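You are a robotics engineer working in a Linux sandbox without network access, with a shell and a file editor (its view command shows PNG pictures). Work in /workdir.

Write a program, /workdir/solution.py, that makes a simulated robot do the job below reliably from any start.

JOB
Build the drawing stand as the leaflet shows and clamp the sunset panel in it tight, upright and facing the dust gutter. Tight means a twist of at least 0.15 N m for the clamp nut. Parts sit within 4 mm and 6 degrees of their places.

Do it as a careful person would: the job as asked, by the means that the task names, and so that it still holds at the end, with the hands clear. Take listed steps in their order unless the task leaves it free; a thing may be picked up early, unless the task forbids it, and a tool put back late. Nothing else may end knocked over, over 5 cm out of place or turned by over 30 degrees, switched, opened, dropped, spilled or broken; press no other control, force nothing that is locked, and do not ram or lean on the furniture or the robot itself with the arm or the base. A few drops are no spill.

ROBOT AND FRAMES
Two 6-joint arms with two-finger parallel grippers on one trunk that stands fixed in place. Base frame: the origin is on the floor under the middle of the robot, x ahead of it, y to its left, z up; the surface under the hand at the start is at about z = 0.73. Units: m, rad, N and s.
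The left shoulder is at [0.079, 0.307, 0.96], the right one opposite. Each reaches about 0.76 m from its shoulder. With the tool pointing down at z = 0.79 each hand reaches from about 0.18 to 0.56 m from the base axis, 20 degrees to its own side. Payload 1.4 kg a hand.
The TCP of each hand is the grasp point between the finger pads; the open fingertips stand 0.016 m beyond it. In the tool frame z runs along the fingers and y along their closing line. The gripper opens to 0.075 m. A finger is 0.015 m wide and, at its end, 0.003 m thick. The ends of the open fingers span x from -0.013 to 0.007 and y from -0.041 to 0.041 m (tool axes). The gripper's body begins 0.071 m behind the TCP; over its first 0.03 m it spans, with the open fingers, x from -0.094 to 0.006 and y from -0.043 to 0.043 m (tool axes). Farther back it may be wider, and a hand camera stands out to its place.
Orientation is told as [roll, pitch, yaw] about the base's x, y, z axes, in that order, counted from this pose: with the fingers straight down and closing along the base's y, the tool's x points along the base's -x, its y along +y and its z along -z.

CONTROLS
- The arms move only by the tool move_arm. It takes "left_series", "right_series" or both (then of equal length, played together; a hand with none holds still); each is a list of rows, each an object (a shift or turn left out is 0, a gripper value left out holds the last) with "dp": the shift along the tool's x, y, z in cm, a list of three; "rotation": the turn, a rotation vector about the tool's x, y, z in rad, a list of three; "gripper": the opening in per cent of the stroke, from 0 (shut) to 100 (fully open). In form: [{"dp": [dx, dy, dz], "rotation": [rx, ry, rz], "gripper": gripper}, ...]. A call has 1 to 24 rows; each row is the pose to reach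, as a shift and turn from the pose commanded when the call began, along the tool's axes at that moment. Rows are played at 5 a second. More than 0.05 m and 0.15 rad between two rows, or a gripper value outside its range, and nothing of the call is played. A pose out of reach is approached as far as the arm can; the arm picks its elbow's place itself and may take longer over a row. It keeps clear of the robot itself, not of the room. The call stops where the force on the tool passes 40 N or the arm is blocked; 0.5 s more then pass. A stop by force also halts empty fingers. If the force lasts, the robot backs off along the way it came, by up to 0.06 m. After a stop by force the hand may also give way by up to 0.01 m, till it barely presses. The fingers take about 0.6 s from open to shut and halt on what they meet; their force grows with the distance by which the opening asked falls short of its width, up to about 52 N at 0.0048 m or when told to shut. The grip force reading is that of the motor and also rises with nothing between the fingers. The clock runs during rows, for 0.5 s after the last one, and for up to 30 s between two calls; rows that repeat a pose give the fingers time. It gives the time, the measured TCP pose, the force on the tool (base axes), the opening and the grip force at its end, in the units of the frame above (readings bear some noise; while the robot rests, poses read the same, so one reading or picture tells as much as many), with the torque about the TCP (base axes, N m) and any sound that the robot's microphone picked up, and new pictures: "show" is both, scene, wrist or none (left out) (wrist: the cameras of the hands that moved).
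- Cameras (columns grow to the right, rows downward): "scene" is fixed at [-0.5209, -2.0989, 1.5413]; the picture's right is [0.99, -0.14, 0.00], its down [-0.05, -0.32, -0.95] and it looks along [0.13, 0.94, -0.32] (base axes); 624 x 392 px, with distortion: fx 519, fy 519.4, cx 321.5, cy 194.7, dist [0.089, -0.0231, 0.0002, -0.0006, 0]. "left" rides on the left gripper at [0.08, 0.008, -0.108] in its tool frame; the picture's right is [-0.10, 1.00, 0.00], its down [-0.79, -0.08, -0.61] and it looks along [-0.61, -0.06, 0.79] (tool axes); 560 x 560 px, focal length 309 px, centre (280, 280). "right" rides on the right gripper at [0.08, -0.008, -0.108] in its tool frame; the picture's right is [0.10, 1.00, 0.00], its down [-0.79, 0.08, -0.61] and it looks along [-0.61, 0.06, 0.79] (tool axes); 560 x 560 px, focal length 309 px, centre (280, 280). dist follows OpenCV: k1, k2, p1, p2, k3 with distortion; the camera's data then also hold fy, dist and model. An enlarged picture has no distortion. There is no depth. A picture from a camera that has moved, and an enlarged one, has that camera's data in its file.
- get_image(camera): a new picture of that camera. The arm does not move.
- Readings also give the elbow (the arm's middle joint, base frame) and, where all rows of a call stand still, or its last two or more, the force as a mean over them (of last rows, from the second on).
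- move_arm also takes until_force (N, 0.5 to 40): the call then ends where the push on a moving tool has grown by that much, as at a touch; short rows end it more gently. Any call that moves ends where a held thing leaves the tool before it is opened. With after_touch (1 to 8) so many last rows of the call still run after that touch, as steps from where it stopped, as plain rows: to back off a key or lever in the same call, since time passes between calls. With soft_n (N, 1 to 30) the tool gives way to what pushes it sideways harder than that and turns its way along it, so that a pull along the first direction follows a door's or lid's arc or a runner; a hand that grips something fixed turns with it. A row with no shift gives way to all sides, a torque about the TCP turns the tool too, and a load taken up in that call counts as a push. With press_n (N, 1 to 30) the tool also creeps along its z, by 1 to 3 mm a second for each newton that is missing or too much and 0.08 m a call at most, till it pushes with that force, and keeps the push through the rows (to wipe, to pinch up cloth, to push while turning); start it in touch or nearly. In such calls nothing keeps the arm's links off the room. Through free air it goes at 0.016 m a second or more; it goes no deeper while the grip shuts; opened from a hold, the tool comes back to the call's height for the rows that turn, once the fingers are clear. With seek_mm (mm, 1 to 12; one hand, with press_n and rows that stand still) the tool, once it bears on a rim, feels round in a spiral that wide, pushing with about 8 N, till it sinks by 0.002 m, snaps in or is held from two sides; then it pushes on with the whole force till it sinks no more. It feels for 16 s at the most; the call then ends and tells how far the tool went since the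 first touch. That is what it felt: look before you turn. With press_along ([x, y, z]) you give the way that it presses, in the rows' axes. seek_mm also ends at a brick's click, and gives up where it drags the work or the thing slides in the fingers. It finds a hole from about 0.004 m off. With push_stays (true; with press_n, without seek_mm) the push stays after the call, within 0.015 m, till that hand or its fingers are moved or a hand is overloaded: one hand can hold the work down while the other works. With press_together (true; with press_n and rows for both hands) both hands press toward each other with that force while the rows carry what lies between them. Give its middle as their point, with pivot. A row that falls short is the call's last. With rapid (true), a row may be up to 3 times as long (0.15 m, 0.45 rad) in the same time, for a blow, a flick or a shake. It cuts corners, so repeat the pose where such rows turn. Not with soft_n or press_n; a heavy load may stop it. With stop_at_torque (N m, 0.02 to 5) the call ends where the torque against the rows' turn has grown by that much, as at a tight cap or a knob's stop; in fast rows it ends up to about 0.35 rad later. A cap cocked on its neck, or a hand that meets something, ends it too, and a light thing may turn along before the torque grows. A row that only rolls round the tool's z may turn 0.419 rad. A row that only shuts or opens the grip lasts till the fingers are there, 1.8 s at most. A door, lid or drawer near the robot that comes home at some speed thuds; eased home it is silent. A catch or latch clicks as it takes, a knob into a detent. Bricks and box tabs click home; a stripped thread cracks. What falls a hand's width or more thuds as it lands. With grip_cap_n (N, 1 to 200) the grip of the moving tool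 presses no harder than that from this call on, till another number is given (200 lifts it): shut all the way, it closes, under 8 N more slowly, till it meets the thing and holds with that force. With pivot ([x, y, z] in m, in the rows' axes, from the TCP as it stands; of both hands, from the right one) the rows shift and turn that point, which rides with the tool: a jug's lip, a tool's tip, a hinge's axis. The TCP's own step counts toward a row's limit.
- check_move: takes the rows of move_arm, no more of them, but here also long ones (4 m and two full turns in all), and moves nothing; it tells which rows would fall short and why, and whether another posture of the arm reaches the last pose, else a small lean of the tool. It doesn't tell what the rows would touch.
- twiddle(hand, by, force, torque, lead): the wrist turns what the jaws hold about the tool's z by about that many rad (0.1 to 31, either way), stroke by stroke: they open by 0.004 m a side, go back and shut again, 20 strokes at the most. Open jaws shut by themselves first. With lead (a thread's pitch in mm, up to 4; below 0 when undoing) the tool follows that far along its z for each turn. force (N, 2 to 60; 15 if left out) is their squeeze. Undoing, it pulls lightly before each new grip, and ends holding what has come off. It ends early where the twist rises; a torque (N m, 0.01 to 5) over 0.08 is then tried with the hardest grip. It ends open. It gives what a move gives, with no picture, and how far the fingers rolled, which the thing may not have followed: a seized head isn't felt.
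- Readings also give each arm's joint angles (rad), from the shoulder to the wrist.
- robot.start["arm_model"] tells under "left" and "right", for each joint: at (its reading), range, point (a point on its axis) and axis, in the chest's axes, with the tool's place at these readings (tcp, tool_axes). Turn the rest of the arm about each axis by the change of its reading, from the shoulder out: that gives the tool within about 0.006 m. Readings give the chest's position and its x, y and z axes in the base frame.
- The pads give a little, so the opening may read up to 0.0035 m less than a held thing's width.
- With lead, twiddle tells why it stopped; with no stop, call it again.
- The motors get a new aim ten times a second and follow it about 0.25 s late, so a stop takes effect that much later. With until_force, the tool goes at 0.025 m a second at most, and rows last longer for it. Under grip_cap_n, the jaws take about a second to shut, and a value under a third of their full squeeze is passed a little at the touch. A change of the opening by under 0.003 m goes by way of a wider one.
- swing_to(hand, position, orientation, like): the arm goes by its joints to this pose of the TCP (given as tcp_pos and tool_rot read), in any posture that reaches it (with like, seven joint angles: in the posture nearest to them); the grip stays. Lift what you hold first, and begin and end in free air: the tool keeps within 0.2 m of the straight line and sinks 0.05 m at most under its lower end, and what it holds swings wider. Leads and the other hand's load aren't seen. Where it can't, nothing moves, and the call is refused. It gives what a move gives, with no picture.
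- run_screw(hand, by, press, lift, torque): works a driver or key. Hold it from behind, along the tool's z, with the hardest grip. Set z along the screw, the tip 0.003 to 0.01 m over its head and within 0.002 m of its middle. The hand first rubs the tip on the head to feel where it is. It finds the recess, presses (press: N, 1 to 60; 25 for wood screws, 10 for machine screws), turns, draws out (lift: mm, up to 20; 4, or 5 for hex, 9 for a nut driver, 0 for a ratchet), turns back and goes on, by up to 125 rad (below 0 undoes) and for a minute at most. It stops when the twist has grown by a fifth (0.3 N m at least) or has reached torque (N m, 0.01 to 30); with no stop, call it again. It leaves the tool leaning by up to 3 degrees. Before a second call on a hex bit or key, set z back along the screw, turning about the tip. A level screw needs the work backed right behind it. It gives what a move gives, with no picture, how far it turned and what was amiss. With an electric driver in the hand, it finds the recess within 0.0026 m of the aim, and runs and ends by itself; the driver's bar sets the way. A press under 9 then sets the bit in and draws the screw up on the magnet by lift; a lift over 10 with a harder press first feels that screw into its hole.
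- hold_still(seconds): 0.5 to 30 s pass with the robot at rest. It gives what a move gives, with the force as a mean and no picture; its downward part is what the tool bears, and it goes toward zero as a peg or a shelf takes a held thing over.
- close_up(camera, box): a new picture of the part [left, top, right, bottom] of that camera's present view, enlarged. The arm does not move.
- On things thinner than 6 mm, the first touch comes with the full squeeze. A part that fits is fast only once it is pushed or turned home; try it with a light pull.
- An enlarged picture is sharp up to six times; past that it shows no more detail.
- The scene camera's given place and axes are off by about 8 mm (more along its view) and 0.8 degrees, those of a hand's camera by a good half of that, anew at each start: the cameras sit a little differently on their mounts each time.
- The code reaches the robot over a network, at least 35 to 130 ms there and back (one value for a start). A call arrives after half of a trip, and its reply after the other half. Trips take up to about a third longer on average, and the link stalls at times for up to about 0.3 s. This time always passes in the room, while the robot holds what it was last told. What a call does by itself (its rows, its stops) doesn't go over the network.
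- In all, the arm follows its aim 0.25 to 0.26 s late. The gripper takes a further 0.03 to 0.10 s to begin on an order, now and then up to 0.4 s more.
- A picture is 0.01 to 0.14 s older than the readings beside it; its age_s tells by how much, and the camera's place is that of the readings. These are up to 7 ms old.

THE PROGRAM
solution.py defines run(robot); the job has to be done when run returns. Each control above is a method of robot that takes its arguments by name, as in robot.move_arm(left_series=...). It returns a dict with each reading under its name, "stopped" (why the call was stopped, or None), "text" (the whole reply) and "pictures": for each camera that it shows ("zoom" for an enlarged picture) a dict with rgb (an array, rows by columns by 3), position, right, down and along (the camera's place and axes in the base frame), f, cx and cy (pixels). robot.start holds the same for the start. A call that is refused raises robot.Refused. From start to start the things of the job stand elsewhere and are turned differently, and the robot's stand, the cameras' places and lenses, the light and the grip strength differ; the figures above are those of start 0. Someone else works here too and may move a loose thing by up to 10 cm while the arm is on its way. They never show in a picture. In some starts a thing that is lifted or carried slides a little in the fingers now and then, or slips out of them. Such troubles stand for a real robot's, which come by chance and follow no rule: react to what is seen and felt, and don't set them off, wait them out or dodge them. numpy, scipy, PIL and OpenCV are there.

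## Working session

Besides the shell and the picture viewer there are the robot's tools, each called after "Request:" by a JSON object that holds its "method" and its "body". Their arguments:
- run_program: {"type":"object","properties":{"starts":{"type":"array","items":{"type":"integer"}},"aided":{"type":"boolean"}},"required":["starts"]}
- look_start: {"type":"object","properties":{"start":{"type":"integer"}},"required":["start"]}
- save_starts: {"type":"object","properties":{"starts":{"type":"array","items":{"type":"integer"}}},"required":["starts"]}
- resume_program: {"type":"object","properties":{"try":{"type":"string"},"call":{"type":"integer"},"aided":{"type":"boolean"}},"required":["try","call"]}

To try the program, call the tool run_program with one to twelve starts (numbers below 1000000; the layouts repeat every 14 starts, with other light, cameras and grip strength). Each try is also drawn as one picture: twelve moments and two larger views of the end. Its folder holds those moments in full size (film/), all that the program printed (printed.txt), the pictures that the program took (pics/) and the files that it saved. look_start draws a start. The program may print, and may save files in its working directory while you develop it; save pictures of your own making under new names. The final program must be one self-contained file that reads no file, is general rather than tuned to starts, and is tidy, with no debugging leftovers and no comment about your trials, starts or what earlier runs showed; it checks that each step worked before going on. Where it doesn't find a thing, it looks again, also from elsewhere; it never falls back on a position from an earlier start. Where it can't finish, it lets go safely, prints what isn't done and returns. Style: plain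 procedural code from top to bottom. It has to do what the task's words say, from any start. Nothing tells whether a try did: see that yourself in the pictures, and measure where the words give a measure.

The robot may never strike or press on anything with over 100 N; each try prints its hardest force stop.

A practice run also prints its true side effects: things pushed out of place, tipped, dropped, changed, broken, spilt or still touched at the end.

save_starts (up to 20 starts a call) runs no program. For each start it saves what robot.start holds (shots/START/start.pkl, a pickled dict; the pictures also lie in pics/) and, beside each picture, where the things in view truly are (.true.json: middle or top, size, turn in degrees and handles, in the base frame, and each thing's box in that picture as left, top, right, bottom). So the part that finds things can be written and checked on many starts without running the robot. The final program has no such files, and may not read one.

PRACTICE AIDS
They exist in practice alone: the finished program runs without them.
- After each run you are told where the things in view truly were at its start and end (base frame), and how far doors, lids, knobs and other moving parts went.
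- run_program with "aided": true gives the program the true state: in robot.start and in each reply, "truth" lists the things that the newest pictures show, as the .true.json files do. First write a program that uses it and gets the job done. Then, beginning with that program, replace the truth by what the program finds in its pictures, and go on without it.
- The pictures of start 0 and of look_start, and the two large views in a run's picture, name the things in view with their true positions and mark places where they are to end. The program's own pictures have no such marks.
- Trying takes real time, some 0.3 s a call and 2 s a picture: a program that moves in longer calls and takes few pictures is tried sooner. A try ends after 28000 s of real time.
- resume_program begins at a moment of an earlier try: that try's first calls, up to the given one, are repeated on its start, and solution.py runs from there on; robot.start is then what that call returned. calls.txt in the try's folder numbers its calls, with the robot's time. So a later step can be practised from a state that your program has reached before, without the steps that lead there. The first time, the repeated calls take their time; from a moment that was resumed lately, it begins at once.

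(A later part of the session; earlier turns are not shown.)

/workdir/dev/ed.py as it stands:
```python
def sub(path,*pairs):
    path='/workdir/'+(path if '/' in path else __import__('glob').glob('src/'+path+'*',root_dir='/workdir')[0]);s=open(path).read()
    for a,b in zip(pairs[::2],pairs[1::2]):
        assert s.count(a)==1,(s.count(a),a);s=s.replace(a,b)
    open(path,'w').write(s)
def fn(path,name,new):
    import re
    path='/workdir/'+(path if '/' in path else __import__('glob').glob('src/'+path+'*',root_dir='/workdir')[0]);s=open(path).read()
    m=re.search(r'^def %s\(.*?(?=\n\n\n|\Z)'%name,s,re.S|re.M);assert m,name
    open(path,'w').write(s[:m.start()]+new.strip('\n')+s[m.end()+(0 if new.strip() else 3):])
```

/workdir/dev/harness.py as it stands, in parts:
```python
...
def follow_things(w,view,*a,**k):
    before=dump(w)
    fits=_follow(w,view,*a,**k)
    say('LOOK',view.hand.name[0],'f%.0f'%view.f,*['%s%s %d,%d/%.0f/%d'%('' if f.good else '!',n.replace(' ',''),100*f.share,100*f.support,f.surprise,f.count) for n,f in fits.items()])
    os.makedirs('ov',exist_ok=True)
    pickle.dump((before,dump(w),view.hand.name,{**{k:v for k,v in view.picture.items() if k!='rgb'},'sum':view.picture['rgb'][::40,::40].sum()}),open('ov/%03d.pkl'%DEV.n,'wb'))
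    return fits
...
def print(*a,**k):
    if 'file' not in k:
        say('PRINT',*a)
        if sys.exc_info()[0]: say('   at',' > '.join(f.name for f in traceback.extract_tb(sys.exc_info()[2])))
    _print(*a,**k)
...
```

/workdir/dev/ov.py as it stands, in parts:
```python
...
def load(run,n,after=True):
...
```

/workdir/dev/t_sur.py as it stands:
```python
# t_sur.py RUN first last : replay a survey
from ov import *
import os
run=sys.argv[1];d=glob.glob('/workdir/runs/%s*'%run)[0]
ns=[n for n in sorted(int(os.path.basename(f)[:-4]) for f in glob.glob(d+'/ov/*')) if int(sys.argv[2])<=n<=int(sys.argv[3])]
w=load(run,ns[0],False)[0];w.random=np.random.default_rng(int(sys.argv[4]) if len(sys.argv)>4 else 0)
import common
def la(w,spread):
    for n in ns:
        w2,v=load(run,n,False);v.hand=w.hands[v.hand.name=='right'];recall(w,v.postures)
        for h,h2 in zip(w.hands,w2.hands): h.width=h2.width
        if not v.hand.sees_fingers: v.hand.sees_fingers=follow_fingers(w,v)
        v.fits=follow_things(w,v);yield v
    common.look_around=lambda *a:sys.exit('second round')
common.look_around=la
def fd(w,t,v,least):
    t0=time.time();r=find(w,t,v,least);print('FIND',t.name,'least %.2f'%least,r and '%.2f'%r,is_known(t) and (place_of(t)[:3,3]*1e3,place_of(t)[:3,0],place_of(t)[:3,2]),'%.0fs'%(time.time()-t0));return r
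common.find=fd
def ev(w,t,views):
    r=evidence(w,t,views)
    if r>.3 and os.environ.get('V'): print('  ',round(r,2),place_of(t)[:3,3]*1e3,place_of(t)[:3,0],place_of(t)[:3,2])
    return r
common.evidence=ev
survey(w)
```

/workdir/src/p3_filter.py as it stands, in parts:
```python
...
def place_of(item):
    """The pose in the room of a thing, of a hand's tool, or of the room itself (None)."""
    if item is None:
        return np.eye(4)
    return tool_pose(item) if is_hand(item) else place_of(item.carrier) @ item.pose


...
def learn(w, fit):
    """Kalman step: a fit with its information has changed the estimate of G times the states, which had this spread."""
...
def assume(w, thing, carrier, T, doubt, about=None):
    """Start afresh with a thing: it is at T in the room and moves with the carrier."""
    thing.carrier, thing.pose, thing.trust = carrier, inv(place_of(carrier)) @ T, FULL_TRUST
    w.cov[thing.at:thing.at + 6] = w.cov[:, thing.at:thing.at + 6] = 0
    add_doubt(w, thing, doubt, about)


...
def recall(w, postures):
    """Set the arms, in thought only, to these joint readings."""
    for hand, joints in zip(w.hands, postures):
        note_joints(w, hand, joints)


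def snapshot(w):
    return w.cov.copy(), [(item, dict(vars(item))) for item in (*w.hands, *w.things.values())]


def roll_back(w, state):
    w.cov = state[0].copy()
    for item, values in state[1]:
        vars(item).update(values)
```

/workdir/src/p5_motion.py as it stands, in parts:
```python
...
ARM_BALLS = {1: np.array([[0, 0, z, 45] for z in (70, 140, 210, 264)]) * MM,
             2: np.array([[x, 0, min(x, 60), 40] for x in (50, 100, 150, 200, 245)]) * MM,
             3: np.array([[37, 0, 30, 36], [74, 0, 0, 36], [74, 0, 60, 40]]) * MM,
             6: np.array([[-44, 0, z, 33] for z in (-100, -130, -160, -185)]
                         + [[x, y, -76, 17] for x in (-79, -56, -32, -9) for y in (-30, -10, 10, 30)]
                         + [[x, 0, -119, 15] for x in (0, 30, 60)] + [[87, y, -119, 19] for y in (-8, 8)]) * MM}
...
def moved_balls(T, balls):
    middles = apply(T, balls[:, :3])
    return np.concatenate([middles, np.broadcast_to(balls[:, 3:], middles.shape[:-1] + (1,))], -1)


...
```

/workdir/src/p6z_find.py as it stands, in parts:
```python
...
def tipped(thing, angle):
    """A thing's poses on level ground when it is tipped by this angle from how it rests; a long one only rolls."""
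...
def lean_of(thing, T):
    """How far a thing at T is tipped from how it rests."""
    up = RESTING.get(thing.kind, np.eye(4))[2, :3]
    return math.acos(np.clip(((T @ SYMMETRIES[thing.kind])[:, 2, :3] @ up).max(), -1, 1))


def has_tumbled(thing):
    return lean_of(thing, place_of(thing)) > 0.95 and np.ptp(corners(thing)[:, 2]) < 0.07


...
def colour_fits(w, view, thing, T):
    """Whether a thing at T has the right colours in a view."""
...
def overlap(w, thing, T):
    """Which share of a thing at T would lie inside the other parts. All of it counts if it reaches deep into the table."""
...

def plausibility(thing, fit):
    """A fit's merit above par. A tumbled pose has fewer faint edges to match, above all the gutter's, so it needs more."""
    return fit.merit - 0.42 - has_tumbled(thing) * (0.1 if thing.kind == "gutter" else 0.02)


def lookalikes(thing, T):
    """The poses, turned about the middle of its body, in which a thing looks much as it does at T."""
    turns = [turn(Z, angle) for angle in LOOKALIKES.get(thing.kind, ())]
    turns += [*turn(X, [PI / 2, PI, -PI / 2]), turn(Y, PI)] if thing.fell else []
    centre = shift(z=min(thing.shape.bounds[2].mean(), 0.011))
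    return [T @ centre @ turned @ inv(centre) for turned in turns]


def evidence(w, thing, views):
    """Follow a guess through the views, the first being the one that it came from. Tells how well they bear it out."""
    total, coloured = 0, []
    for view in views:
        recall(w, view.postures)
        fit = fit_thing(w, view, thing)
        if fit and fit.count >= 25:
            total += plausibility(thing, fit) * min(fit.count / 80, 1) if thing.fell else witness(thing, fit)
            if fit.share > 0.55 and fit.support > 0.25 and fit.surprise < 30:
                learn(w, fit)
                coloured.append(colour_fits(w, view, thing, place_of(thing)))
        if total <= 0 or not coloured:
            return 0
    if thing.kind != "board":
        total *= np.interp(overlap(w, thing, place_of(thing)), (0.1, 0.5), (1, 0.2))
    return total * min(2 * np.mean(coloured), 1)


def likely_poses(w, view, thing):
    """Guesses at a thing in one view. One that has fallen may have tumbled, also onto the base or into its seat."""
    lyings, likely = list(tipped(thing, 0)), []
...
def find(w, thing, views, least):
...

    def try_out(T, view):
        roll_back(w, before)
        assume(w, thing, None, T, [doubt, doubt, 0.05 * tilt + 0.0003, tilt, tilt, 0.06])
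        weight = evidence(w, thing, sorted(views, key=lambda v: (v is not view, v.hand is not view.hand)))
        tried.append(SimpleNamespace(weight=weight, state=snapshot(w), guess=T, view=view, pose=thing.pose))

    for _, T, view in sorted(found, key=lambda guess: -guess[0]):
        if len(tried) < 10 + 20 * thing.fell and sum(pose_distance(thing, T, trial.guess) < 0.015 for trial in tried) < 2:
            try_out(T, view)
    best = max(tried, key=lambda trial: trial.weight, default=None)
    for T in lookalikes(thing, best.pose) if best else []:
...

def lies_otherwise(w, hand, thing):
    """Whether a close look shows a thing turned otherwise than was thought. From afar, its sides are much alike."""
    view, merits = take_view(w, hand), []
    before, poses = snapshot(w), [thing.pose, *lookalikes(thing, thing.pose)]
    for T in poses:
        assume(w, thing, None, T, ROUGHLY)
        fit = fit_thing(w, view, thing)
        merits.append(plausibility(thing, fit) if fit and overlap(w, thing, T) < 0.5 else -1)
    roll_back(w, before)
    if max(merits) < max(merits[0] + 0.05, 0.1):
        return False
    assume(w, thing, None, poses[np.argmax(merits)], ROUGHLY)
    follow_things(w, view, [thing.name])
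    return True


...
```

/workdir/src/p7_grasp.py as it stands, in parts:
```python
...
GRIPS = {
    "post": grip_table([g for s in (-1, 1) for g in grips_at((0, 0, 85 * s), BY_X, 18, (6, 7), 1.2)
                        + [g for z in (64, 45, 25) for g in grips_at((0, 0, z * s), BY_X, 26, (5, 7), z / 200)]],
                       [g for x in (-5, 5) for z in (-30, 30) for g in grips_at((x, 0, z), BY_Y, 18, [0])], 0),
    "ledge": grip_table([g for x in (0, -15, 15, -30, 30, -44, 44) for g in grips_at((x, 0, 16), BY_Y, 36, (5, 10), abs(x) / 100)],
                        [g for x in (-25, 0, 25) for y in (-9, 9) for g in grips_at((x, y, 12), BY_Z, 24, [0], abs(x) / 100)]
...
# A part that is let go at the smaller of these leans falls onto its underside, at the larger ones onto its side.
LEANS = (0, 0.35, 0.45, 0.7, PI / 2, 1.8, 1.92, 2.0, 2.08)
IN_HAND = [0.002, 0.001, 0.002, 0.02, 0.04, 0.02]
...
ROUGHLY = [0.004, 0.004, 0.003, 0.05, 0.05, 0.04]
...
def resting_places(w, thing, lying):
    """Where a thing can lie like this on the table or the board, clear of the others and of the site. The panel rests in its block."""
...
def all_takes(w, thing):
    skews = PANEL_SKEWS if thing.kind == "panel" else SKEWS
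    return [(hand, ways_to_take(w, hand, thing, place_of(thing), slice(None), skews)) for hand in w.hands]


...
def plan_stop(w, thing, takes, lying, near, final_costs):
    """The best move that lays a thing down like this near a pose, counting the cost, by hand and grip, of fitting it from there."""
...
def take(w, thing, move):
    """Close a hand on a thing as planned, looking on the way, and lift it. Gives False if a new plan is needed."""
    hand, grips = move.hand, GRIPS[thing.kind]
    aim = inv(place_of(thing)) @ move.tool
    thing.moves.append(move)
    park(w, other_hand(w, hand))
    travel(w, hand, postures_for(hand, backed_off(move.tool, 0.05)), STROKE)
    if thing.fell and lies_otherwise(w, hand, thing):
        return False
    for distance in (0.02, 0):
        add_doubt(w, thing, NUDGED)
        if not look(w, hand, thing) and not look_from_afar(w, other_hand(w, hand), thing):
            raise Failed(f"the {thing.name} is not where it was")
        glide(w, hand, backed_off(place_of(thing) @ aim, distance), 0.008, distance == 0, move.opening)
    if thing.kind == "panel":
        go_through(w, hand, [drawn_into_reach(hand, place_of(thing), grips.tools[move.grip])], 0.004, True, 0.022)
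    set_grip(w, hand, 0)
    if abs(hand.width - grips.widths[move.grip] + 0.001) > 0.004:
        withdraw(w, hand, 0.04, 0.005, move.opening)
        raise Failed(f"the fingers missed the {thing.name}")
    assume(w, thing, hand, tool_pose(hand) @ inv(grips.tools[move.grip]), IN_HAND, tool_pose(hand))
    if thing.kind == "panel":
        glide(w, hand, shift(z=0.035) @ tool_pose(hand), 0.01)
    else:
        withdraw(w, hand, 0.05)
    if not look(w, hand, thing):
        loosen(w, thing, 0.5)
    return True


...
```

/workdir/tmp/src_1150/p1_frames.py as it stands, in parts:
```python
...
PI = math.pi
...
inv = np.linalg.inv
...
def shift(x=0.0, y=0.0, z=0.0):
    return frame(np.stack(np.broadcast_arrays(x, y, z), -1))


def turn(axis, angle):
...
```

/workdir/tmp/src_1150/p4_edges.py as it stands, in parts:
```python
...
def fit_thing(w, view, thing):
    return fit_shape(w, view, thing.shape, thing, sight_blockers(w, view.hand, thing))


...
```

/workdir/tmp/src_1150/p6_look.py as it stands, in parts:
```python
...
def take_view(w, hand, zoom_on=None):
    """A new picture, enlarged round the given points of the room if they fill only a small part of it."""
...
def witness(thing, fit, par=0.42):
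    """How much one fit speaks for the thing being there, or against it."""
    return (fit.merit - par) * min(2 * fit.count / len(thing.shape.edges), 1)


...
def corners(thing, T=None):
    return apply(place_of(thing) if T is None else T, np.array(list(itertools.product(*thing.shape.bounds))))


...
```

```bash
cd /workdir/dev; cp -r ../src ../tmp/src_1300; cat ed.py; python - <<'EOF'
from ed import *
sub('p6z','''def plausibility(thing, fit):
    """A fit's merit above par. A tumbled pose has fewer faint edges to match, above all the gutter's, so it needs more."""
    return fit.merit - 0.42 - has_tumbled(thing) * (0.1 if thing.kind == "gutter" else 0.02)
''','''def explained(fit):
    """How many edge samples a fit matches beyond chance. That tells apart the poses which have the same outline."""
    return (fit.merit - 0.27) * fit.count
''','''    turns += [*turn(X, [PI / 2, PI, -PI / 2]), turn(Y, PI)] if thing.fell else []
''','''    turns += [*turn(X, [PI / 2, PI, -PI / 2]), *turn(Y, PI) @ turn(X, [0, PI / 2, -PI / 2])] if thing.fell else []
''')
fn('p6z','evidence','''def evidence(w, thing, views):
    """Follow a guess through the views, the first being the one that it came from.

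    Tells how well they bear it out, and how much of them it explains.
    """
    totals, coloured = np.zeros(2), []
    for view in views:
        recall(w, view.postures)
        fit = fit_thing(w, view, thing)
        if fit and fit.count >= 25:
            totals += (fit.merit - 0.42) * min(fit.count / 80, 1) if thing.fell else witness(thing, fit), explained(fit)
            if fit.share > 0.55 and fit.support > 0.25 and fit.surprise < 30:
                learn(w, fit)
                coloured.append(colour_fits(w, view, thing, place_of(thing)))
        if totals[0] <= 0 or not coloured:
            return 0, 0
    if thing.kind != "board":
        totals *= np.interp(overlap(w, thing, place_of(thing)), (0.1, 0.5), (1, 0.2))
    return totals * min(2 * np.mean(coloured), 1)
''')
sub('p6z','''        weight = evidence(w, thing, sorted(views, key=lambda v: (v is not view, v.hand is not view.hand)))
        tried.append(SimpleNamespace(weight=weight, state=snapshot(w), guess=T, view=view, pose=thing.pose))
''','''        weight, detail = evidence(w, thing, sorted(views, key=lambda v: (v is not view, v.hand is not view.hand)))
        return SimpleNamespace(weight=weight, detail=detail, state=snapshot(w), guess=T, view=view, pose=thing.pose)
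''','''            try_out(T, view)
    best = max(tried, key=lambda trial: trial.weight, default=None)
    for T in lookalikes(thing, best.pose) if best else []:
        try_out(T, best.view)
    best = max(tried, key=lambda trial: trial.weight, default=None)
    better = best is not None and best.weight > least
    roll_back(w, best.state if better else unchanged)
    recall(w, postures)
    return best.weight if better else None
''','''            tried.append(try_out(T, view))
    alike = sorted(tried, key=lambda trial: -trial.weight)[:1]
    alike += [try_out(T, trial.view) for trial in alike for T in lookalikes(thing, trial.pose)]
    weight = max((trial.weight for trial in alike), default=0)
    roll_back(w, max(alike, key=lambda trial: trial.detail).state if weight > least else unchanged)
    recall(w, postures)
    return weight if weight > least else None
''')
fn('p6z','lies_otherwise','''def lies_otherwise(w, hand, thing):
    """Whether a close look from above shows another side of a thing on top than was thought."""
    view, before, details = take_view(w, hand), snapshot(w), []
    poses = [thing.pose] + [T for T in lookalikes(thing, thing.pose) if abs(lean_of(thing, T) - lean_of(thing, thing.pose)) > 1]
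    for T in poses:
        assume(w, thing, None, T, ROUGHLY)
        fit = fit_thing(w, view, thing)
        details.append(explained(fit) * fit.merit if fit and fit.merit > 0.5 else 0)
    roll_back(w, before)
    if max(details) <= 1.15 * details[0]:
        return False
    assume(w, thing, None, poses[np.argmax(details)], ROUGHLY)
    follow_things(w, view, [thing.name])
    return True
''')
EOF
grep -n "def snapshot" -A16 ../src/p3_filter.py; grep -n "def note_joints" -A14 ../src/*.py; cat common.py | head -30; export OMP_NUM_THREADS=1; cd ..; ./chk.sh; cd dev; (for a in "051_start1 44 67" "051_start1 86 109" "049_start50 163 188" "048_start7 238 263"; do echo $a; python t_sur.py $a; done) > ../tmp/o1 2>&1 &  (for a in "049_start50 249 274" "049_start50 206 231" "048_start7 276 299" "048_start3 40 65"; do echo $a; python t_sur.py $a; done) > ../tmp/o2 2>&1; wait; cat ../tmp/o1 ../tmp/o2
```

```text
def sub(path,*pairs):
    path='/workdir/'+(path if '/' in path else __import__('glob').glob('src/'+path+'*',root_dir='/workdir')[0]);s=open(path).read()
    for a,b in zip(pairs[::2],pairs[1::2]):
        assert s.count(a)==1,(s.count(a),a);s=s.replace(a,b)
    open(path,'w').write(s)
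def fn(path,name,new):
    import re
    path='/workdir/'+(path if '/' in path else __import__('glob').glob('src/'+path+'*',root_dir='/workdir')[0]);s=open(path).read()
    m=re.search(r'^def %s\(.*?(?=\n\n\n|\Z)'%name,s,re.S|re.M);assert m,name
    open(path,'w').write(s[:m.start()]+new.strip('\n')+s[m.end()+(0 if new.strip() else 3):])
133:def snapshot(w):
134-    return w.cov.copy(), [(item, dict(vars(item))) for item in (*w.hands, *w.things.values())]
135-
136-
137-def roll_back(w, state):
138-    w.cov = state[0].copy()
139-    for item, values in state[1]:
140-        vars(item).update(values)
141-
142-
../src/p3_filter.py:116:def note_joints(w, hand, joints):
../src/p3_filter.py-117-    """Take in an arm's joint readings; a joint that has moved settles anew within its play."""
../src/p3_filter.py-118-    moved = abs(joints - hand.joints).sum()
../src/p3_filter.py-119-    keep = np.exp(-moved / 1.5 - PLAY_RENEWAL * min(moved / 0.02, 1))
../src/p3_filter.py-120-    play = slice(hand.at + 12, hand.at + 18)
../src/p3_filter.py-121-    w.cov[play] *= keep[:, None]
../src/p3_filter.py-122-    w.cov[:, play] *= keep
../src/p3_filter.py-123-    w.cov[play, play] += np.diag((1 - keep ** 2) * PLAY_DOUBT ** 2)
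../src/p3_filter.py-124-    hand.joints, hand.play = joints, hand.play * keep
../src/p3_filter.py-125-
../src/p3_filter.py-126-
../src/p3_filter.py-127-def recall(w, postures):
../src/p3_filter.py-128-    """Set the arms, in thought only, to these joint readings."""
../src/p3_filter.py-129-    for hand, joints in zip(w.hands, postures):
../src/p3_filter.py-130-        note_joints(w, hand, joints)
import glob,pickle,sys,time,json,copy
import numpy as np
np.set_printoptions(precision=2,suppress=True,linewidth=170)
for f in sorted(glob.glob('/workdir/src/[pq][0-9]*.py')): exec(compile(open(f).read(),f,'exec'))
from mont import mont
def true_pose(t):
    n=t['name'];c=np.array(t['centre']);yaw=np.radians(t['yaw'])
    if n=='stand post': return frame(c)@turn(Z,yaw)@turn(X,PI/2)
    T=frame(c)@turn(Z,yaw)@shift(z=-t['size'][2]/2)
    if n=='drawing board': T=T@shift(y=-.245);T[2,3]=.73
    return T
NAMES={'stand base':'base','head rail':'rail','grooved ledge':'ledge','dust gutter':'gutter','sunset panel':'panel','panel clamp':'clamp','clamp nut':'nut','slotted block':'block','drawing board':'board'}
def truth_poses(truth):
    out={};k=1
    for t in truth:
        if t['name']=='stand post': out['post %d'%k]=true_pose(t);k+=1
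        elif t['name'] in NAMES: out[NAMES[t['name']]]=true_pose(t)
    P=out['panel'].copy()
    P[2,3]=.739;out.setdefault('block',P@shift(y=-.002));P=P.copy();P[2,3]=.73;out.setdefault('board',P@shift(-.2,.023-.245))
    return out
def old_survey(s):
    return pickle.load(open(glob.glob('/workdir/runs/01[01]_start%d/log.pkl'%s)[0],'rb'))
def overlay(w,view,z=2,things=None,box=None):
    im=cv2.resize(view.picture['rgb'],None,fx=z,fy=z,interpolation=cv2.INTER_CUBIC)
    for t in things or known(w):
        T=as_seen(w,view.hand,t)[0];P,A=visible_edges(view,t.shape,T,sight_blockers(w,view.hand,t))
        for a in project(view,apply(T,P)): cv2.circle(im,tuple((((a+.5)*z-.5)*16).astype(int)),14,(0,0,255),-1,cv2.LINE_AA,4)
    if box is not None: im=im[max(0,box[1]*z):box[3]*z,max(0,box[0]*z):box[2]*z]
    return im
def ck(run,tag):
undefined: set()
051_start1 44 67
Traceback (most recent call last):
  File "/workdir/dev/t_sur.py", line 24, in <module>
    survey(w)
    ~~~~~~^^^
  File "/workdir/src/p6z_find.py", line 285, in survey
    weights[thing.name] = find(w, thing, views, max(weights[thing.name] + 0.1, 0.3)) or weights[thing.name]
                          ~~~~^^^^^^^^^^^^^^^^^^^^^^^^^^^^^^^^^^^^^^^^^^^^^^^^^^^^^^
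  File "/workdir/dev/t_sur.py", line 17, in fd
    t0=time.time();r=find(w,t,v,least);print('FIND',t.name,'least %.2f'%least,r and '%.2f'%r,is_known(t) and (place_of(t)[:3,3]*1e3,place_of(t)[:3,0],place_of(t)[:3,2]),'%.0fs'%(time.time()-t0));return r
                     ~~~~^^^^^^^^^^^^^
  File "/workdir/src/p6z_find.py", line 234, in find
    tried.append(try_out(T, view))
                 ~~~~~~~^^^^^^^^^
  File "/workdir/src/p6z_find.py", line 229, in try_out
    weight, detail = evidence(w, thing, sorted(views, key=lambda v: (v is not view, v.hand is not view.hand)))
                     ~~~~~~~~^^^^^^^^^^^^^^^^^^^^^^^^^^^^^^^^^^^^^^^^^^^^^^^^^^^^^^^^^^^^^^^^^^^^^^^^^^^^^^^^^
  File "/workdir/dev/t_sur.py", line 21, in ev
    if r>.3 and os.environ.get('V'): print('  ',round(r,2),place_of(t)[:3,3]*1e3,place_of(t)[:3,0],place_of(t)[:3,2])
       ^^^^
ValueError: The truth value of an array with more than one element is ambiguous. Use a.any() or a.all()
051_start1 86 109
Traceback (most recent call last):
  File "/workdir/dev/t_sur.py", line 24, in <module>
    survey(w)
    ~~~~~~^^^
  File "/workdir/src/p6z_find.py", line 285, in survey
    weights[thing.name] = find(w, thing, views, max(weights[thing.name] + 0.1, 0.3)) or weights[thing.name]
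                          ~~~~^^^^^^^^^^^^^^^^^^^^^^^^^^^^^^^^^^^^^^^^^^^^^^^^^^^^^^
  File "/workdir/dev/t_sur.py", line 17, in fd
    t0=time.time();r=find(w,t,v,least);print('FIND',t.name,'least %.2f'%least,r and '%.2f'%r,is_known(t) and (place_of(t)[:3,3]*1e3,place_of(t)[:3,0],place_of(t)[:3,2]),'%.0fs'%(time.time()-t0));return r
                     ~~~~^^^^^^^^^^^^^
  File "/workdir/src/p6z_find.py", line 234, in find
    tried.append(try_out(T, view))
                 ~~~~~~~^^^^^^^^^
  File "/workdir/src/p6z_find.py", line 229, in try_out
    weight, detail = evidence(w, thing, sorted(views, key=lambda v: (v is not view, v.hand is not view.hand)))
                     ~~~~~~~~^^^^^^^^^^^^^^^^^^^^^^^^^^^^^^^^^^^^^^^^^^^^^^^^^^^^^^^^^^^^^^^^^^^^^^^^^^^^^^^^^
  File "/workdir/dev/t_sur.py", line 21, in ev
    if r>.3 and os.environ.get('V'): print('  ',round(r,2),place_of(t)[:3,3]*1e3,place_of(t)[:3,0],place_of(t)[:3,2])
       ^^^^
ValueError: The truth value of an array with more than one element is ambiguous. Use a.any() or a.all()
049_start50 163 188
Traceback (most recent call last):
  File "/workdir/dev/t_sur.py", line 24, in <module>
    survey(w)
    ~~~~~~^^^
  File "/workdir/src/p6z_find.py", line 285, in survey
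    weights[thing.name] = find(w, thing, views, max(weights[thing.name] + 0.1, 0.3)) or weights[thing.name]
                          ~~~~^^^^^^^^^^^^^^^^^^^^^^^^^^^^^^^^^^^^^^^^^^^^^^^^^^^^^^
  File "/workdir/dev/t_sur.py", line 17, in fd
    t0=time.time();r=find(w,t,v,least);print('FIND',t.name,'least %.2f'%least,r and '%.2f'%r,is_known(t) and (place_of(t)[:3,3]*1e3,place_of(t)[:3,0],place_of(t)[:3,2]),'%.0fs'%(time.time()-t0));return r
                     ~~~~^^^^^^^^^^^^^
  File "/workdir/src/p6z_find.py", line 234, in find
    tried.append(try_out(T, view))
                 ~~~~~~~^^^^^^^^^
  File "/workdir/src/p6z_find.py", line 229, in try_out
    weight, detail = evidence(w, thing, sorted(views, key=lambda v: (v is not view, v.hand is not view.hand)))
                     ~~~~~~~~^^^^^^^^^^^^^^^^^^^^^^^^^^^^^^^^^^^^^^^^^^^^^^^^^^^^^^^^^^^^^^^^^^^^^^^^^^^^^^^^^
  File "/workdir/dev/t_sur.py", line 21, in ev
    if r>.3 and os.environ.get('V'): print('  ',round(r,2),place_of(t)[:3,3]*1e3,place_of(t)[:3,0],place_of(t)[:3,2])
       ^^^^
ValueError: The truth value of an array with more than one element is ambiguous. Use a.any() or a.all()
048_start7 238 263
Traceback (most recent call last):
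  File "/workdir/dev/t_sur.py", line 24, in <module>
    survey(w)
    ~~~~~~^^^
  File "/workdir/src/p6z_find.py", line 285, in survey
    weights[thing.name] = find(w, thing, views, max(weights[thing.name] + 0.1, 0.3)) or weights[thing.name]
                          ~~~~^^^^^^^^^^^^^^^^^^^^^^^^^^^^^^^^^^^^^^^^^^^^^^^^^^^^^^
  File "/workdir/dev/t_sur.py", line 17, in fd
    t0=time.time();r=find(w,t,v,least);print('FIND',t.name,'least %.2f'%least,r and '%.2f'%r,is_known(t) and (place_of(t)[:3,3]*1e3,place_of(t)[:3,0],place_of(t)[:3,2]),'%.0fs'%(time.time()-t0));return r
                     ~~~~^^^^^^^^^^^^^
  File "/workdir/src/p6z_find.py", line 234, in find
    tried.append(try_out(T, view))
                 ~~~~~~~^^^^^^^^^
  File "/workdir/src/p6z_find.py", line 229, in try_out
    weight, detail = evidence(w, thing, sorted(views, key=lambda v: (v is not view, v.hand is not view.hand)))
                     ~~~~~~~~^^^^^^^^^^^^^^^^^^^^^^^^^^^^^^^^^^^^^^^^^^^^^^^^^^^^^^^^^^^^^^^^^^^^^^^^^^^^^^^^^
  File "/workdir/dev/t_sur.py", line 21, in ev
    if r>.3 and os.environ.get('V'): print('  ',round(r,2),place_of(t)[:3,3]*1e3,place_of(t)[:3,0],place_of(t)[:3,2])
       ^^^^
ValueError: The truth value of an array with more than one element is ambiguous. Use a.any() or a.all()
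049_start50 249 274
Traceback (most recent call last):
  File "/workdir/dev/t_sur.py", line 24, in <module>
    survey(w)
    ~~~~~~^^^
  File "/workdir/src/p6z_find.py", line 285, in survey
    weights[thing.name] = find(w, thing, views, max(weights[thing.name] + 0.1, 0.3)) or weights[thing.name]
                          ~~~~^^^^^^^^^^^^^^^^^^^^^^^^^^^^^^^^^^^^^^^^^^^^^^^^^^^^^^
  File "/workdir/dev/t_sur.py", line 17, in fd
    t0=time.time();r=find(w,t,v,least);print('FIND',t.name,'least %.2f'%least,r and '%.2f'%r,is_known(t) and (place_of(t)[:3,3]*1e3,place_of(t)[:3,0],place_of(t)[:3,2]),'%.0fs'%(time.time()-t0));return r
                     ~~~~^^^^^^^^^^^^^
  File "/workdir/src/p6z_find.py", line 234, in find
    tried.append(try_out(T, view))
                 ~~~~~~~^^^^^^^^^
  File "/workdir/src/p6z_find.py", line 229, in try_out
    weight, detail = evidence(w, thing, sorted(views, key=lambda v: (v is not view, v.hand is not view.hand)))
                     ~~~~~~~~^^^^^^^^^^^^^^^^^^^^^^^^^^^^^^^^^^^^^^^^^^^^^^^^^^^^^^^^^^^^^^^^^^^^^^^^^^^^^^^^^
  File "/workdir/dev/t_sur.py", line 21, in ev
    if r>.3 and os.environ.get('V'): print('  ',round(r,2),place_of(t)[:3,3]*1e3,place_of(t)[:3,0],place_of(t)[:3,2])
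       ^^^^
ValueError: The truth value of an array with more than one element is ambiguous. Use a.any() or a.all()
049_start50 206 231
Traceback (most recent call last):
  File "/workdir/dev/t_sur.py", line 24, in <module>
    survey(w)
    ~~~~~~^^^
  File "/workdir/src/p6z_find.py", line 285, in survey
    weights[thing.name] = find(w, thing, views, max(weights[thing.name] + 0.1, 0.3)) or weights[thing.name]
                          ~~~~^^^^^^^^^^^^^^^^^^^^^^^^^^^^^^^^^^^^^^^^^^^^^^^^^^^^^^
  File "/workdir/dev/t_sur.py", line 17, in fd
    t0=time.time();r=find(w,t,v,least);print('FIND',t.name,'least %.2f'%least,r and '%.2f'%r,is_known(t) and (place_of(t)[:3,3]*1e3,place_of(t)[:3,0],place_of(t)[:3,2]),'%.0fs'%(time.time()-t0));return r
                     ~~~~^^^^^^^^^^^^^
  File "/workdir/src/p6z_find.py", line 234, in find
    tried.append(try_out(T, view))
                 ~~~~~~~^^^^^^^^^
  File "/workdir/src/p6z_find.py", line 229, in try_out
    weight, detail = evidence(w, thing, sorted(views, key=lambda v: (v is not view, v.hand is not view.hand)))
                     ~~~~~~~~^^^^^^^^^^^^^^^^^^^^^^^^^^^^^^^^^^^^^^^^^^^^^^^^^^^^^^^^^^^^^^^^^^^^^^^^^^^^^^^^^
  File "/workdir/dev/t_sur.py", line 21, in ev
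    if r>.3 and os.environ.get('V'): print('  ',round(r,2),place_of(t)[:3,3]*1e3,place_of(t)[:3,0],place_of(t)[:3,2])
       ^^^^
ValueError: The truth value of an array with more than one element is ambiguous. Use a.any() or a.all()
048_start7 276 299
Traceback (most recent call last):
  File "/workdir/dev/t_sur.py", line 24, in <module>
    survey(w)
    ~~~~~~^^^
  File "/workdir/src/p6z_find.py", line 285, in survey
    weights[thing.name] = find(w, thing, views, max(weights[thing.name] + 0.1, 0.3)) or weights[thing.name]
                          ~~~~^^^^^^^^^^^^^^^^^^^^^^^^^^^^^^^^^^^^^^^^^^^^^^^^^^^^^^
  File "/workdir/dev/t_sur.py", line 17, in fd
    t0=time.time();r=find(w,t,v,least);print('FIND',t.name,'least %.2f'%least,r and '%.2f'%r,is_known(t) and (place_of(t)[:3,3]*1e3,place_of(t)[:3,0],place_of(t)[:3,2]),'%.0fs'%(time.time()-t0));return r
                     ~~~~^^^^^^^^^^^^^
  File "/workdir/src/p6z_find.py", line 234, in find
    tried.append(try_out(T, view))
                 ~~~~~~~^^^^^^^^^
  File "/workdir/src/p6z_find.py", line 229, in try_out
    weight, detail = evidence(w, thing, sorted(views, key=lambda v: (v is not view, v.hand is not view.hand)))
                     ~~~~~~~~^^^^^^^^^^^^^^^^^^^^^^^^^^^^^^^^^^^^^^^^^^^^^^^^^^^^^^^^^^^^^^^^^^^^^^^^^^^^^^^^^
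  File "/workdir/dev/t_sur.py", line 21, in ev
    if r>.3 and os.environ.get('V'): print('  ',round(r,2),place_of(t)[:3,3]*1e3,place_of(t)[:3,0],place_of(t)[:3,2])
       ^^^^
ValueError: The truth value of an array with more than one element is ambiguous. Use a.any() or a.all()
048_start3 40 65
Traceback (most recent call last):
  File "/workdir/dev/t_sur.py", line 24, in <module>
    survey(w)
    ~~~~~~^^^
  File "/workdir/src/p6z_find.py", line 285, in survey
    weights[thing.name] = find(w, thing, views, max(weights[thing.name] + 0.1, 0.3)) or weights[thing.name]
                          ~~~~^^^^^^^^^^^^^^^^^^^^^^^^^^^^^^^^^^^^^^^^^^^^^^^^^^^^^^
  File "/workdir/dev/t_sur.py", line 17, in fd
    t0=time.time();r=find(w,t,v,least);print('FIND',t.name,'least %.2f'%least,r and '%.2f'%r,is_known(t) and (place_of(t)[:3,3]*1e3,place_of(t)[:3,0],place_of(t)[:3,2]),'%.0fs'%(time.time()-t0));return r
                     ~~~~^^^^^^^^^^^^^
  File "/workdir/src/p6z_find.py", line 234, in find
    tried.append(try_out(T, view))
                 ~~~~~~~^^^^^^^^^
  File "/workdir/src/p6z_find.py", line 229, in try_out
    weight, detail = evidence(w, thing, sorted(views, key=lambda v: (v is not view, v.hand is not view.hand)))
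                     ~~~~~~~~^^^^^^^^^^^^^^^^^^^^^^^^^^^^^^^^^^^^^^^^^^^^^^^^^^^^^^^^^^^^^^^^^^^^^^^^^^^^^^^^^
  File "/workdir/dev/t_sur.py", line 21, in ev
    if r>.3 and os.environ.get('V'): print('  ',round(r,2),place_of(t)[:3,3]*1e3,place_of(t)[:3,0],place_of(t)[:3,2])
       ^^^^
ValueError: The truth value of an array with more than one element is ambiguous. Use a.any() or a.all()
```

```bash
cd /workdir/dev; sed -i "s/if r>.3 and os.environ.get('V'): print('  ',round(r,2)/if r[0]>.3 and os.environ.get('V'): print('  ',r/" t_sur.py; export OMP_NUM_THREADS=1; (for a in "051_start1 44 67" "051_start1 86 109" "049_start50 163 188" "048_start7 238 263"; do echo $a; python t_sur.py $a 2>&1 | tail -4; done) > ../tmp/o1 2>&1 &  (for a in "049_start50 249 274" "049_start50 206 231" "048_start7 276 299" "048_start3 40 65"; do echo $a; python t_sur.py $a 2>&1 | tail -4; done) > ../tmp/o2 2>&1; wait; cat ../tmp/o1 ../tmp/o2 | cut -c1-200
```

```text
051_start1 44 67
FIND ledge least 0.30 1.79 (array([467.91, 287.8 , 757.34]), array([0.5 , 0.86, 0.  ]), array([ 0.86, -0.5 , -0.  ])) 22s
051_start1 86 109
FIND ledge least 0.30 3.17 (array([492.97, 270.42, 763.09]), array([-0.5 , -0.87,  0.  ]), array([ 0., -0., -1.])) 18s
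049_start50 163 188
FIND ledge least 0.30 2.83 (array([369.07, 227.65, 754.1 ]), array([ 0.4 , -0.91, -0.  ]), array([ 0.,  0., -1.])) 16s
048_start7 238 263
FIND rail least 0.30 1.07 (array([ 353.95, -375.96,  742.73]), array([ 1.  , -0.  , -0.01]), array([ 0.  ,  1.  , -0.02])) 14s
FIND clamp least 0.89 None (array([ 254.26, -265.61,  758.16]), array([-0.01, -0.  , -1.  ]), array([-0.56, -0.83,  0.01])) 3s
FIND post 2 least 0.80 0.92 (array([ 316.7 , -448.53,  739.09]), array([ 0.17,  0.98, -0.  ]), array([ 0.98, -0.17, -0.01])) 3s
FIND clamp least 0.89 None (array([ 254.28, -265.56,  758.16]), array([-0.01, -0.  , -1.  ]), array([-0.56, -0.83,  0.01])) 3s
049_start50 249 274
FIND ledge least 0.30 1.92 (array([263.93, 289.52, 754.  ]), array([ 0.89, -0.46, -0.01]), array([-0.02, -0.01, -1.  ])) 15s
049_start50 206 231
FIND ledge least 0.30 2.68 (array([378.9 , 241.64, 754.78]), array([ 0.52, -0.85, -0.  ]), array([ 0.01,  0.01, -1.  ])) 16s
048_start7 276 299
FIND rail least 0.30 1.07 (array([ 353.31, -373.33,  743.82]), array([ 1.  , -0.01, -0.01]), array([ 0.01,  1.  , -0.03])) 16s
048_start3 40 65
FIND gutter least 0.30 1.89 (array([321.03, 177.65, 731.81]), array([-1.  ,  0.01,  0.01]), array([ 0.01, -0.01,  1.  ])) 15s
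```

```bash
cd /workdir/dev; export OMP_NUM_THREADS=1; V=1 python t_sur.py 051_start1 44 67 | tail -9 | cut -c1-200; sed -n 1,58p ../src/p4_edges.py
```

```text
   [  1.52 355.45] [468.14 288.04 757.3 ] [-0.5  -0.86  0.  ] [ 0.86 -0.5  -0.  ]
   [  1.79 376.31] [467.91 287.8  757.34] [0.5  0.86 0.  ] [ 0.86 -0.5  -0.  ]
   [  1.77 372.51] [468.18 287.92 757.44] [0.5  0.86 0.  ] [ 0.86 -0.5  -0.01]
   [  1.55 394.72] [489.22 276.11 757.35] [-0.5  -0.86 -0.  ] [-0.86  0.5   0.01]
   [  1.48 394.35] [487.82 276.54 757.09] [-0.5  -0.87 -0.  ] [-0.87  0.5   0.  ]
   [  1.5  353.13] [466.66 288.55 757.23] [-0.5  -0.87  0.  ] [ 0.87 -0.5  -0.  ]
   [  1.54 358.29] [467.9  287.98 757.19] [-0.5  -0.86  0.  ] [ 0.86 -0.5  -0.  ]
   [  1.27 354.64] [488.91 275.93 757.2 ] [0.5  0.86 0.  ] [-0.86  0.5  -0.  ]
FIND ledge least 0.30 1.79 (array([467.91, 287.8 , 757.34]), array([0.5 , 0.86, 0.  ]), array([ 0.86, -0.5 , -0.  ])) 19s
# ---------------------------------------------------------------- following things by their edges

DIRECTIONS = 12
EDGE_NOISE = 0.3
SHAPE_NOISE = 0.0002
SIZE_NOISE = 0.0007
INDEPENDENT_EDGES = 40


def new_view(w, hand, picture):
    """Gradients and edge pixels of a picture and, for each direction, the distance (quarter pixels) to such an edge."""
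    light = cv2.GaussianBlur((picture["rgb"].astype(np.float32) / 255) ** 2.2, (0, 0), 0.7)
    gx, gy = (cv2.Scharr(351 * (light + 0.004) ** 0.227, -1, k, 1 - k) / 2 for k in (1, 0))
    edge = cv2.Canny(gx.astype(np.int16), gy.astype(np.int16), 40, 70, L2gradient=True) > 0
    angle = np.arctan2(*(cv2.blur(product.sum(2), (3, 3)) for product in (2 * gx * gy, gx * gx - gy * gy))) / 2
    distance = []
    for k in range(DIRECTIONS):
        alike = edge & (abs((angle * DIRECTIONS / PI - k + DIRECTIONS / 2) % DIRECTIONS - DIRECTIONS / 2) < 1.2)
        distance.append(np.minimum(4 * cv2.distanceTransform((~alike).astype(np.uint8), cv2.DIST_L2, 3), 255))
    pixels = np.argwhere(edge)[:, ::-1]
    return SimpleNamespace(hand=hand, postures=[h.joints for h in w.hands], picture=picture, f=picture["f"], size=len(light),
                           centre=np.array([picture["cx"], picture["cy"]]) - 0.5, distance=np.array(distance, np.uint8),
                           edge_pixels=np.stack([pixels, pixels + np.c_[-np.sin(angle[edge]), np.cos(angle[edge])]], 1),
                           gradients=[cv2.Scharr(light, -1, k, 1 - k) / 32 for k in (1, 0)],
                           gain=80 * (cv2.GaussianBlur(light, (0, 0), 1.5) + 0.004) ** -0.773,
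                           tint=np.median(tints(picture["rgb"][::8, ::8]), (0, 1)))


def tints(rgb):
    """The logarithms of red and of green over blue."""
    return np.log((rgb[..., :2] + 4.0) / (rgb[..., 2:] + 4.0))


def sector_of(normals):
    return np.rint(np.arctan2(normals[..., 1], normals[..., 0]) * DIRECTIONS / PI).astype(int) % DIRECTIONS


def project(view, points):
    return view.f * points[..., :2] / np.maximum(points[..., 2:], 0.01) + view.centre


def pixel_of(view, uv):
    """Rows and columns for picture points, kept inside the picture."""
    uv = np.clip(uv + 0.5, 0, view.size - 1).astype(int)
    return uv[..., 1], uv[..., 0]


def hidden_by(points, T, boxes, margin):
    """Which points (camera frame) lie behind the boxes of a thing at T (camera frame)."""
    eye = inv(T)[:3, 3]
    rays = (points @ T[:3, :3])[:, None] + 1e-12
    t0, t1 = (boxes[:, :, 0] - margin - eye) / rays, (boxes[:, :, 1] + margin - eye) / rays
    enter, leave = np.minimum(t0, t1).max(2), np.maximum(t0, t1).min(2)
    end = 1 - 3 * max(margin, 0) / norm(points, axis=1)[:, None]
    return ((enter < leave) & (enter < end) & (leave > 0)).any(1)


def sight_blockers(w, hand, item):
```

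```bash
cd /workdir/dev; export OMP_NUM_THREADS=1; sed -i "s/if r\[0\]>.3 and os.environ.get('V')/if os.environ.get('V') and r[0]>float(os.environ['V'])/" t_sur.py; V=-1 python t_sur.py 051_start1 44 67 | tail -9 | cut -c1-200; grep -n "def turn" -A8 ../src/p1_frames.py; grep -n "def lookalikes" -A8 ../src/p6z_find.py
```

```text
   (0, 0) [482.66 278.97 737.12] [ 0.51  0.86 -0.  ] [-0.03  0.02  1.  ]
   [  1.54 358.29] [467.9  287.98 757.19] [-0.5  -0.86  0.  ] [ 0.86 -0.5  -0.  ]
   [  0.03 123.13] [482.53 279.31 763.8 ] [ 0.51  0.86 -0.  ] [-0.05  0.03 -1.  ]
   [  1.27 354.64] [488.91 275.93 757.2 ] [0.5  0.86 0.  ] [-0.86  0.5  -0.  ]
   (0, 0) [481.97 279.4  737.88] [ 0.51  0.86 -0.  ] [-0.03  0.02  1.  ]
   (0, 0) [492.22 274.49 768.67] [-0.5  -0.87 -0.  ] [-0.68  0.4  -0.61]
   (0, 0) [476.34 282.83 775.72] [-0.5  -0.86 -0.  ] [-0.26  0.15 -0.95]
   (0, 0) [475.63 283.16 750.91] [-0.5  -0.86 -0.  ] [ 0. -0.  1.]
FIND ledge least 0.30 1.79 (array([467.91, 287.8 , 757.34]), array([0.5 , 0.86, 0.  ]), array([ 0.86, -0.5 , -0.  ])) 16s
42:def turn(axis, angle):
43-    T = np.tile(np.eye(4), np.shape(angle) + (1, 1))
44-    i, j = (axis + 1) % 3, (axis + 2) % 3
45-    T[..., i, i] = T[..., j, j] = np.cos(angle)
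46-    T[..., j, i] = np.sin(angle)
47-    T[..., i, j] = -T[..., j, i]
48-    return T
49-
50-
167:def lookalikes(thing, T):
168-    """The poses, turned about the middle of its body, in which a thing looks much as it does at T."""
169-    turns = [turn(Z, angle) for angle in LOOKALIKES.get(thing.kind, ())]
170-    turns += [*turn(X, [PI / 2, PI, -PI / 2]), *turn(Y, PI) @ turn(X, [0, PI / 2, -PI / 2])] if thing.fell else []
171-    centre = shift(z=min(thing.shape.bounds[2].mean(), 0.011))
172-    return [T @ centre @ turned @ inv(centre) for turned in turns]
173-
174-
175-def evidence(w, thing, views):
```

```bash
cd /workdir/dev; python - <<'EOF'
from ed import *
sub('p6z','''    return [T @ centre @ turned @ inv(centre) for turned in turns]
''','''    poses = [T @ centre @ turned @ inv(centre) for turned in turns]
    return [shift(z=corners(thing, T)[:, 2].min() - corners(thing, pose)[:, 2].min()) @ pose for pose in poses]
''','''    def try_out(T, view):''','''    def try_out(T, view, tilt):''','tried.append(try_out(T, view))','tried.append(try_out(T, view, tilt))','try_out(T, trial.view) for','try_out(T, trial.view, 0.06) for')
sub('p7','''LEANS = (0, 0.35, 0.45, 0.7, PI / 2, 1.8, 1.92, 2.0, 2.08)''','''LEANS = (0, 0.35, 0.45, 0.7, PI / 2, 1.8, 1.92, 2.0, 2.08)''')
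EOF
export OMP_NUM_THREADS=1; V=.3 python t_sur.py 051_start1 44 67 | tail -5 | cut -c1-200 & 
cat > t_l2.py <<'EOF'
from ov import *
w=load('051_start1',111,False)[0] if 0 else None
import os
al=sorted(int(os.path.basename(f)[:-4]) for f in glob.glob('/workdir/runs/051_start1/ov/*'))
w=load('051_start1',[n for n in al if n>109][0],False)[0];t=w.things['ledge']
tk=all_takes(w,t);g=GRIPS['ledge']
for h,ways in tk:
    k=np.flatnonzero(np.isfinite(ways.costs));print(h.name,len(k))
    for i in k[np.argsort(ways.costs[k])][:6]: print('  ',round(ways.costs[i],2),(g.tools[i]@shift(z=.016))[:3,3]*1e3,g.tools[i][:3,2])
nf=np.full((2,len(g.costs)),np.inf)
for lean in (1.8,1.92,2.0,2.08,2.15,2.25):
  for ly in tipped(t,lean):
    balls=moved_balls(ly@g.tools,ARM_BALLS[6]);ok=(balls[...,2]-balls[...,3]).min(1)>0
    P=resting_places(w,t,ly)
    print(lean,len(P),[(ok&np.isfinite(ways.costs)).sum() for h,ways in tk],plan_stop(w,t,tk,ly,t.pose,nf).cost)
EOF
python t_l2.py; wait
```

```text
left 245
   1.92 [-2.11  0.   20.53] [-0.42  0.    0.91]
   1.98 [-1.71  0.   20.7 ] [-0.34  0.    0.94]
   2.02 [12.5   0.   20.33] [-0.5   0.    0.87]
   2.03 [-1.29  0.   20.83] [-0.26  0.    0.97]
   2.03 [-1.29  0.   20.83] [-0.26  0.    0.97]
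   2.07 [12.89  0.   20.53] [-0.42  0.    0.91]
right 1
   5.3 [25.  0.  8.] [-0.82  0.    0.57]
1.8 381 [np.int64(0), np.int64(0)] inf
1.8 381 [np.int64(0), np.int64(0)] inf
1.92 378 [np.int64(146), np.int64(0)] inf
1.92 378 [np.int64(146), np.int64(0)] inf
2.0 374 [np.int64(184), np.int64(0)] inf
2.0 374 [np.int64(184), np.int64(0)] inf
2.08 371 [np.int64(208), np.int64(1)] inf
2.08 371 [np.int64(208), np.int64(1)] inf
2.15 371 [np.int64(226), np.int64(1)] inf
2.15 371 [np.int64(226), np.int64(1)] inf
2.25 370 [np.int64(239), np.int64(1)] inf
2.25 370 [np.int64(239), np.int64(1)] 28.43997844200355
   [  1.5  353.13] [466.66 288.55 757.23] [-0.5  -0.87  0.  ] [ 0.87 -0.5  -0.  ]
   [  1.55 359.22] [467.9  287.97 757.2 ] [-0.5  -0.86  0.  ] [ 0.86 -0.5  -0.  ]
   [  1.29 360.55] [488.91 275.89 757.28] [0.5  0.87 0.  ] [-0.87  0.5  -0.  ]
   [  1.5  386.83] [488.87 275.98 757.08] [-0.5  -0.86 -0.  ] [-0.86  0.5   0.  ]
FIND ledge least 0.30 1.79 (array([488.87, 275.98, 757.08]), array([-0.5 , -0.86, -0.  ]), array([-0.86,  0.5 ,  0.  ])) 15s
```

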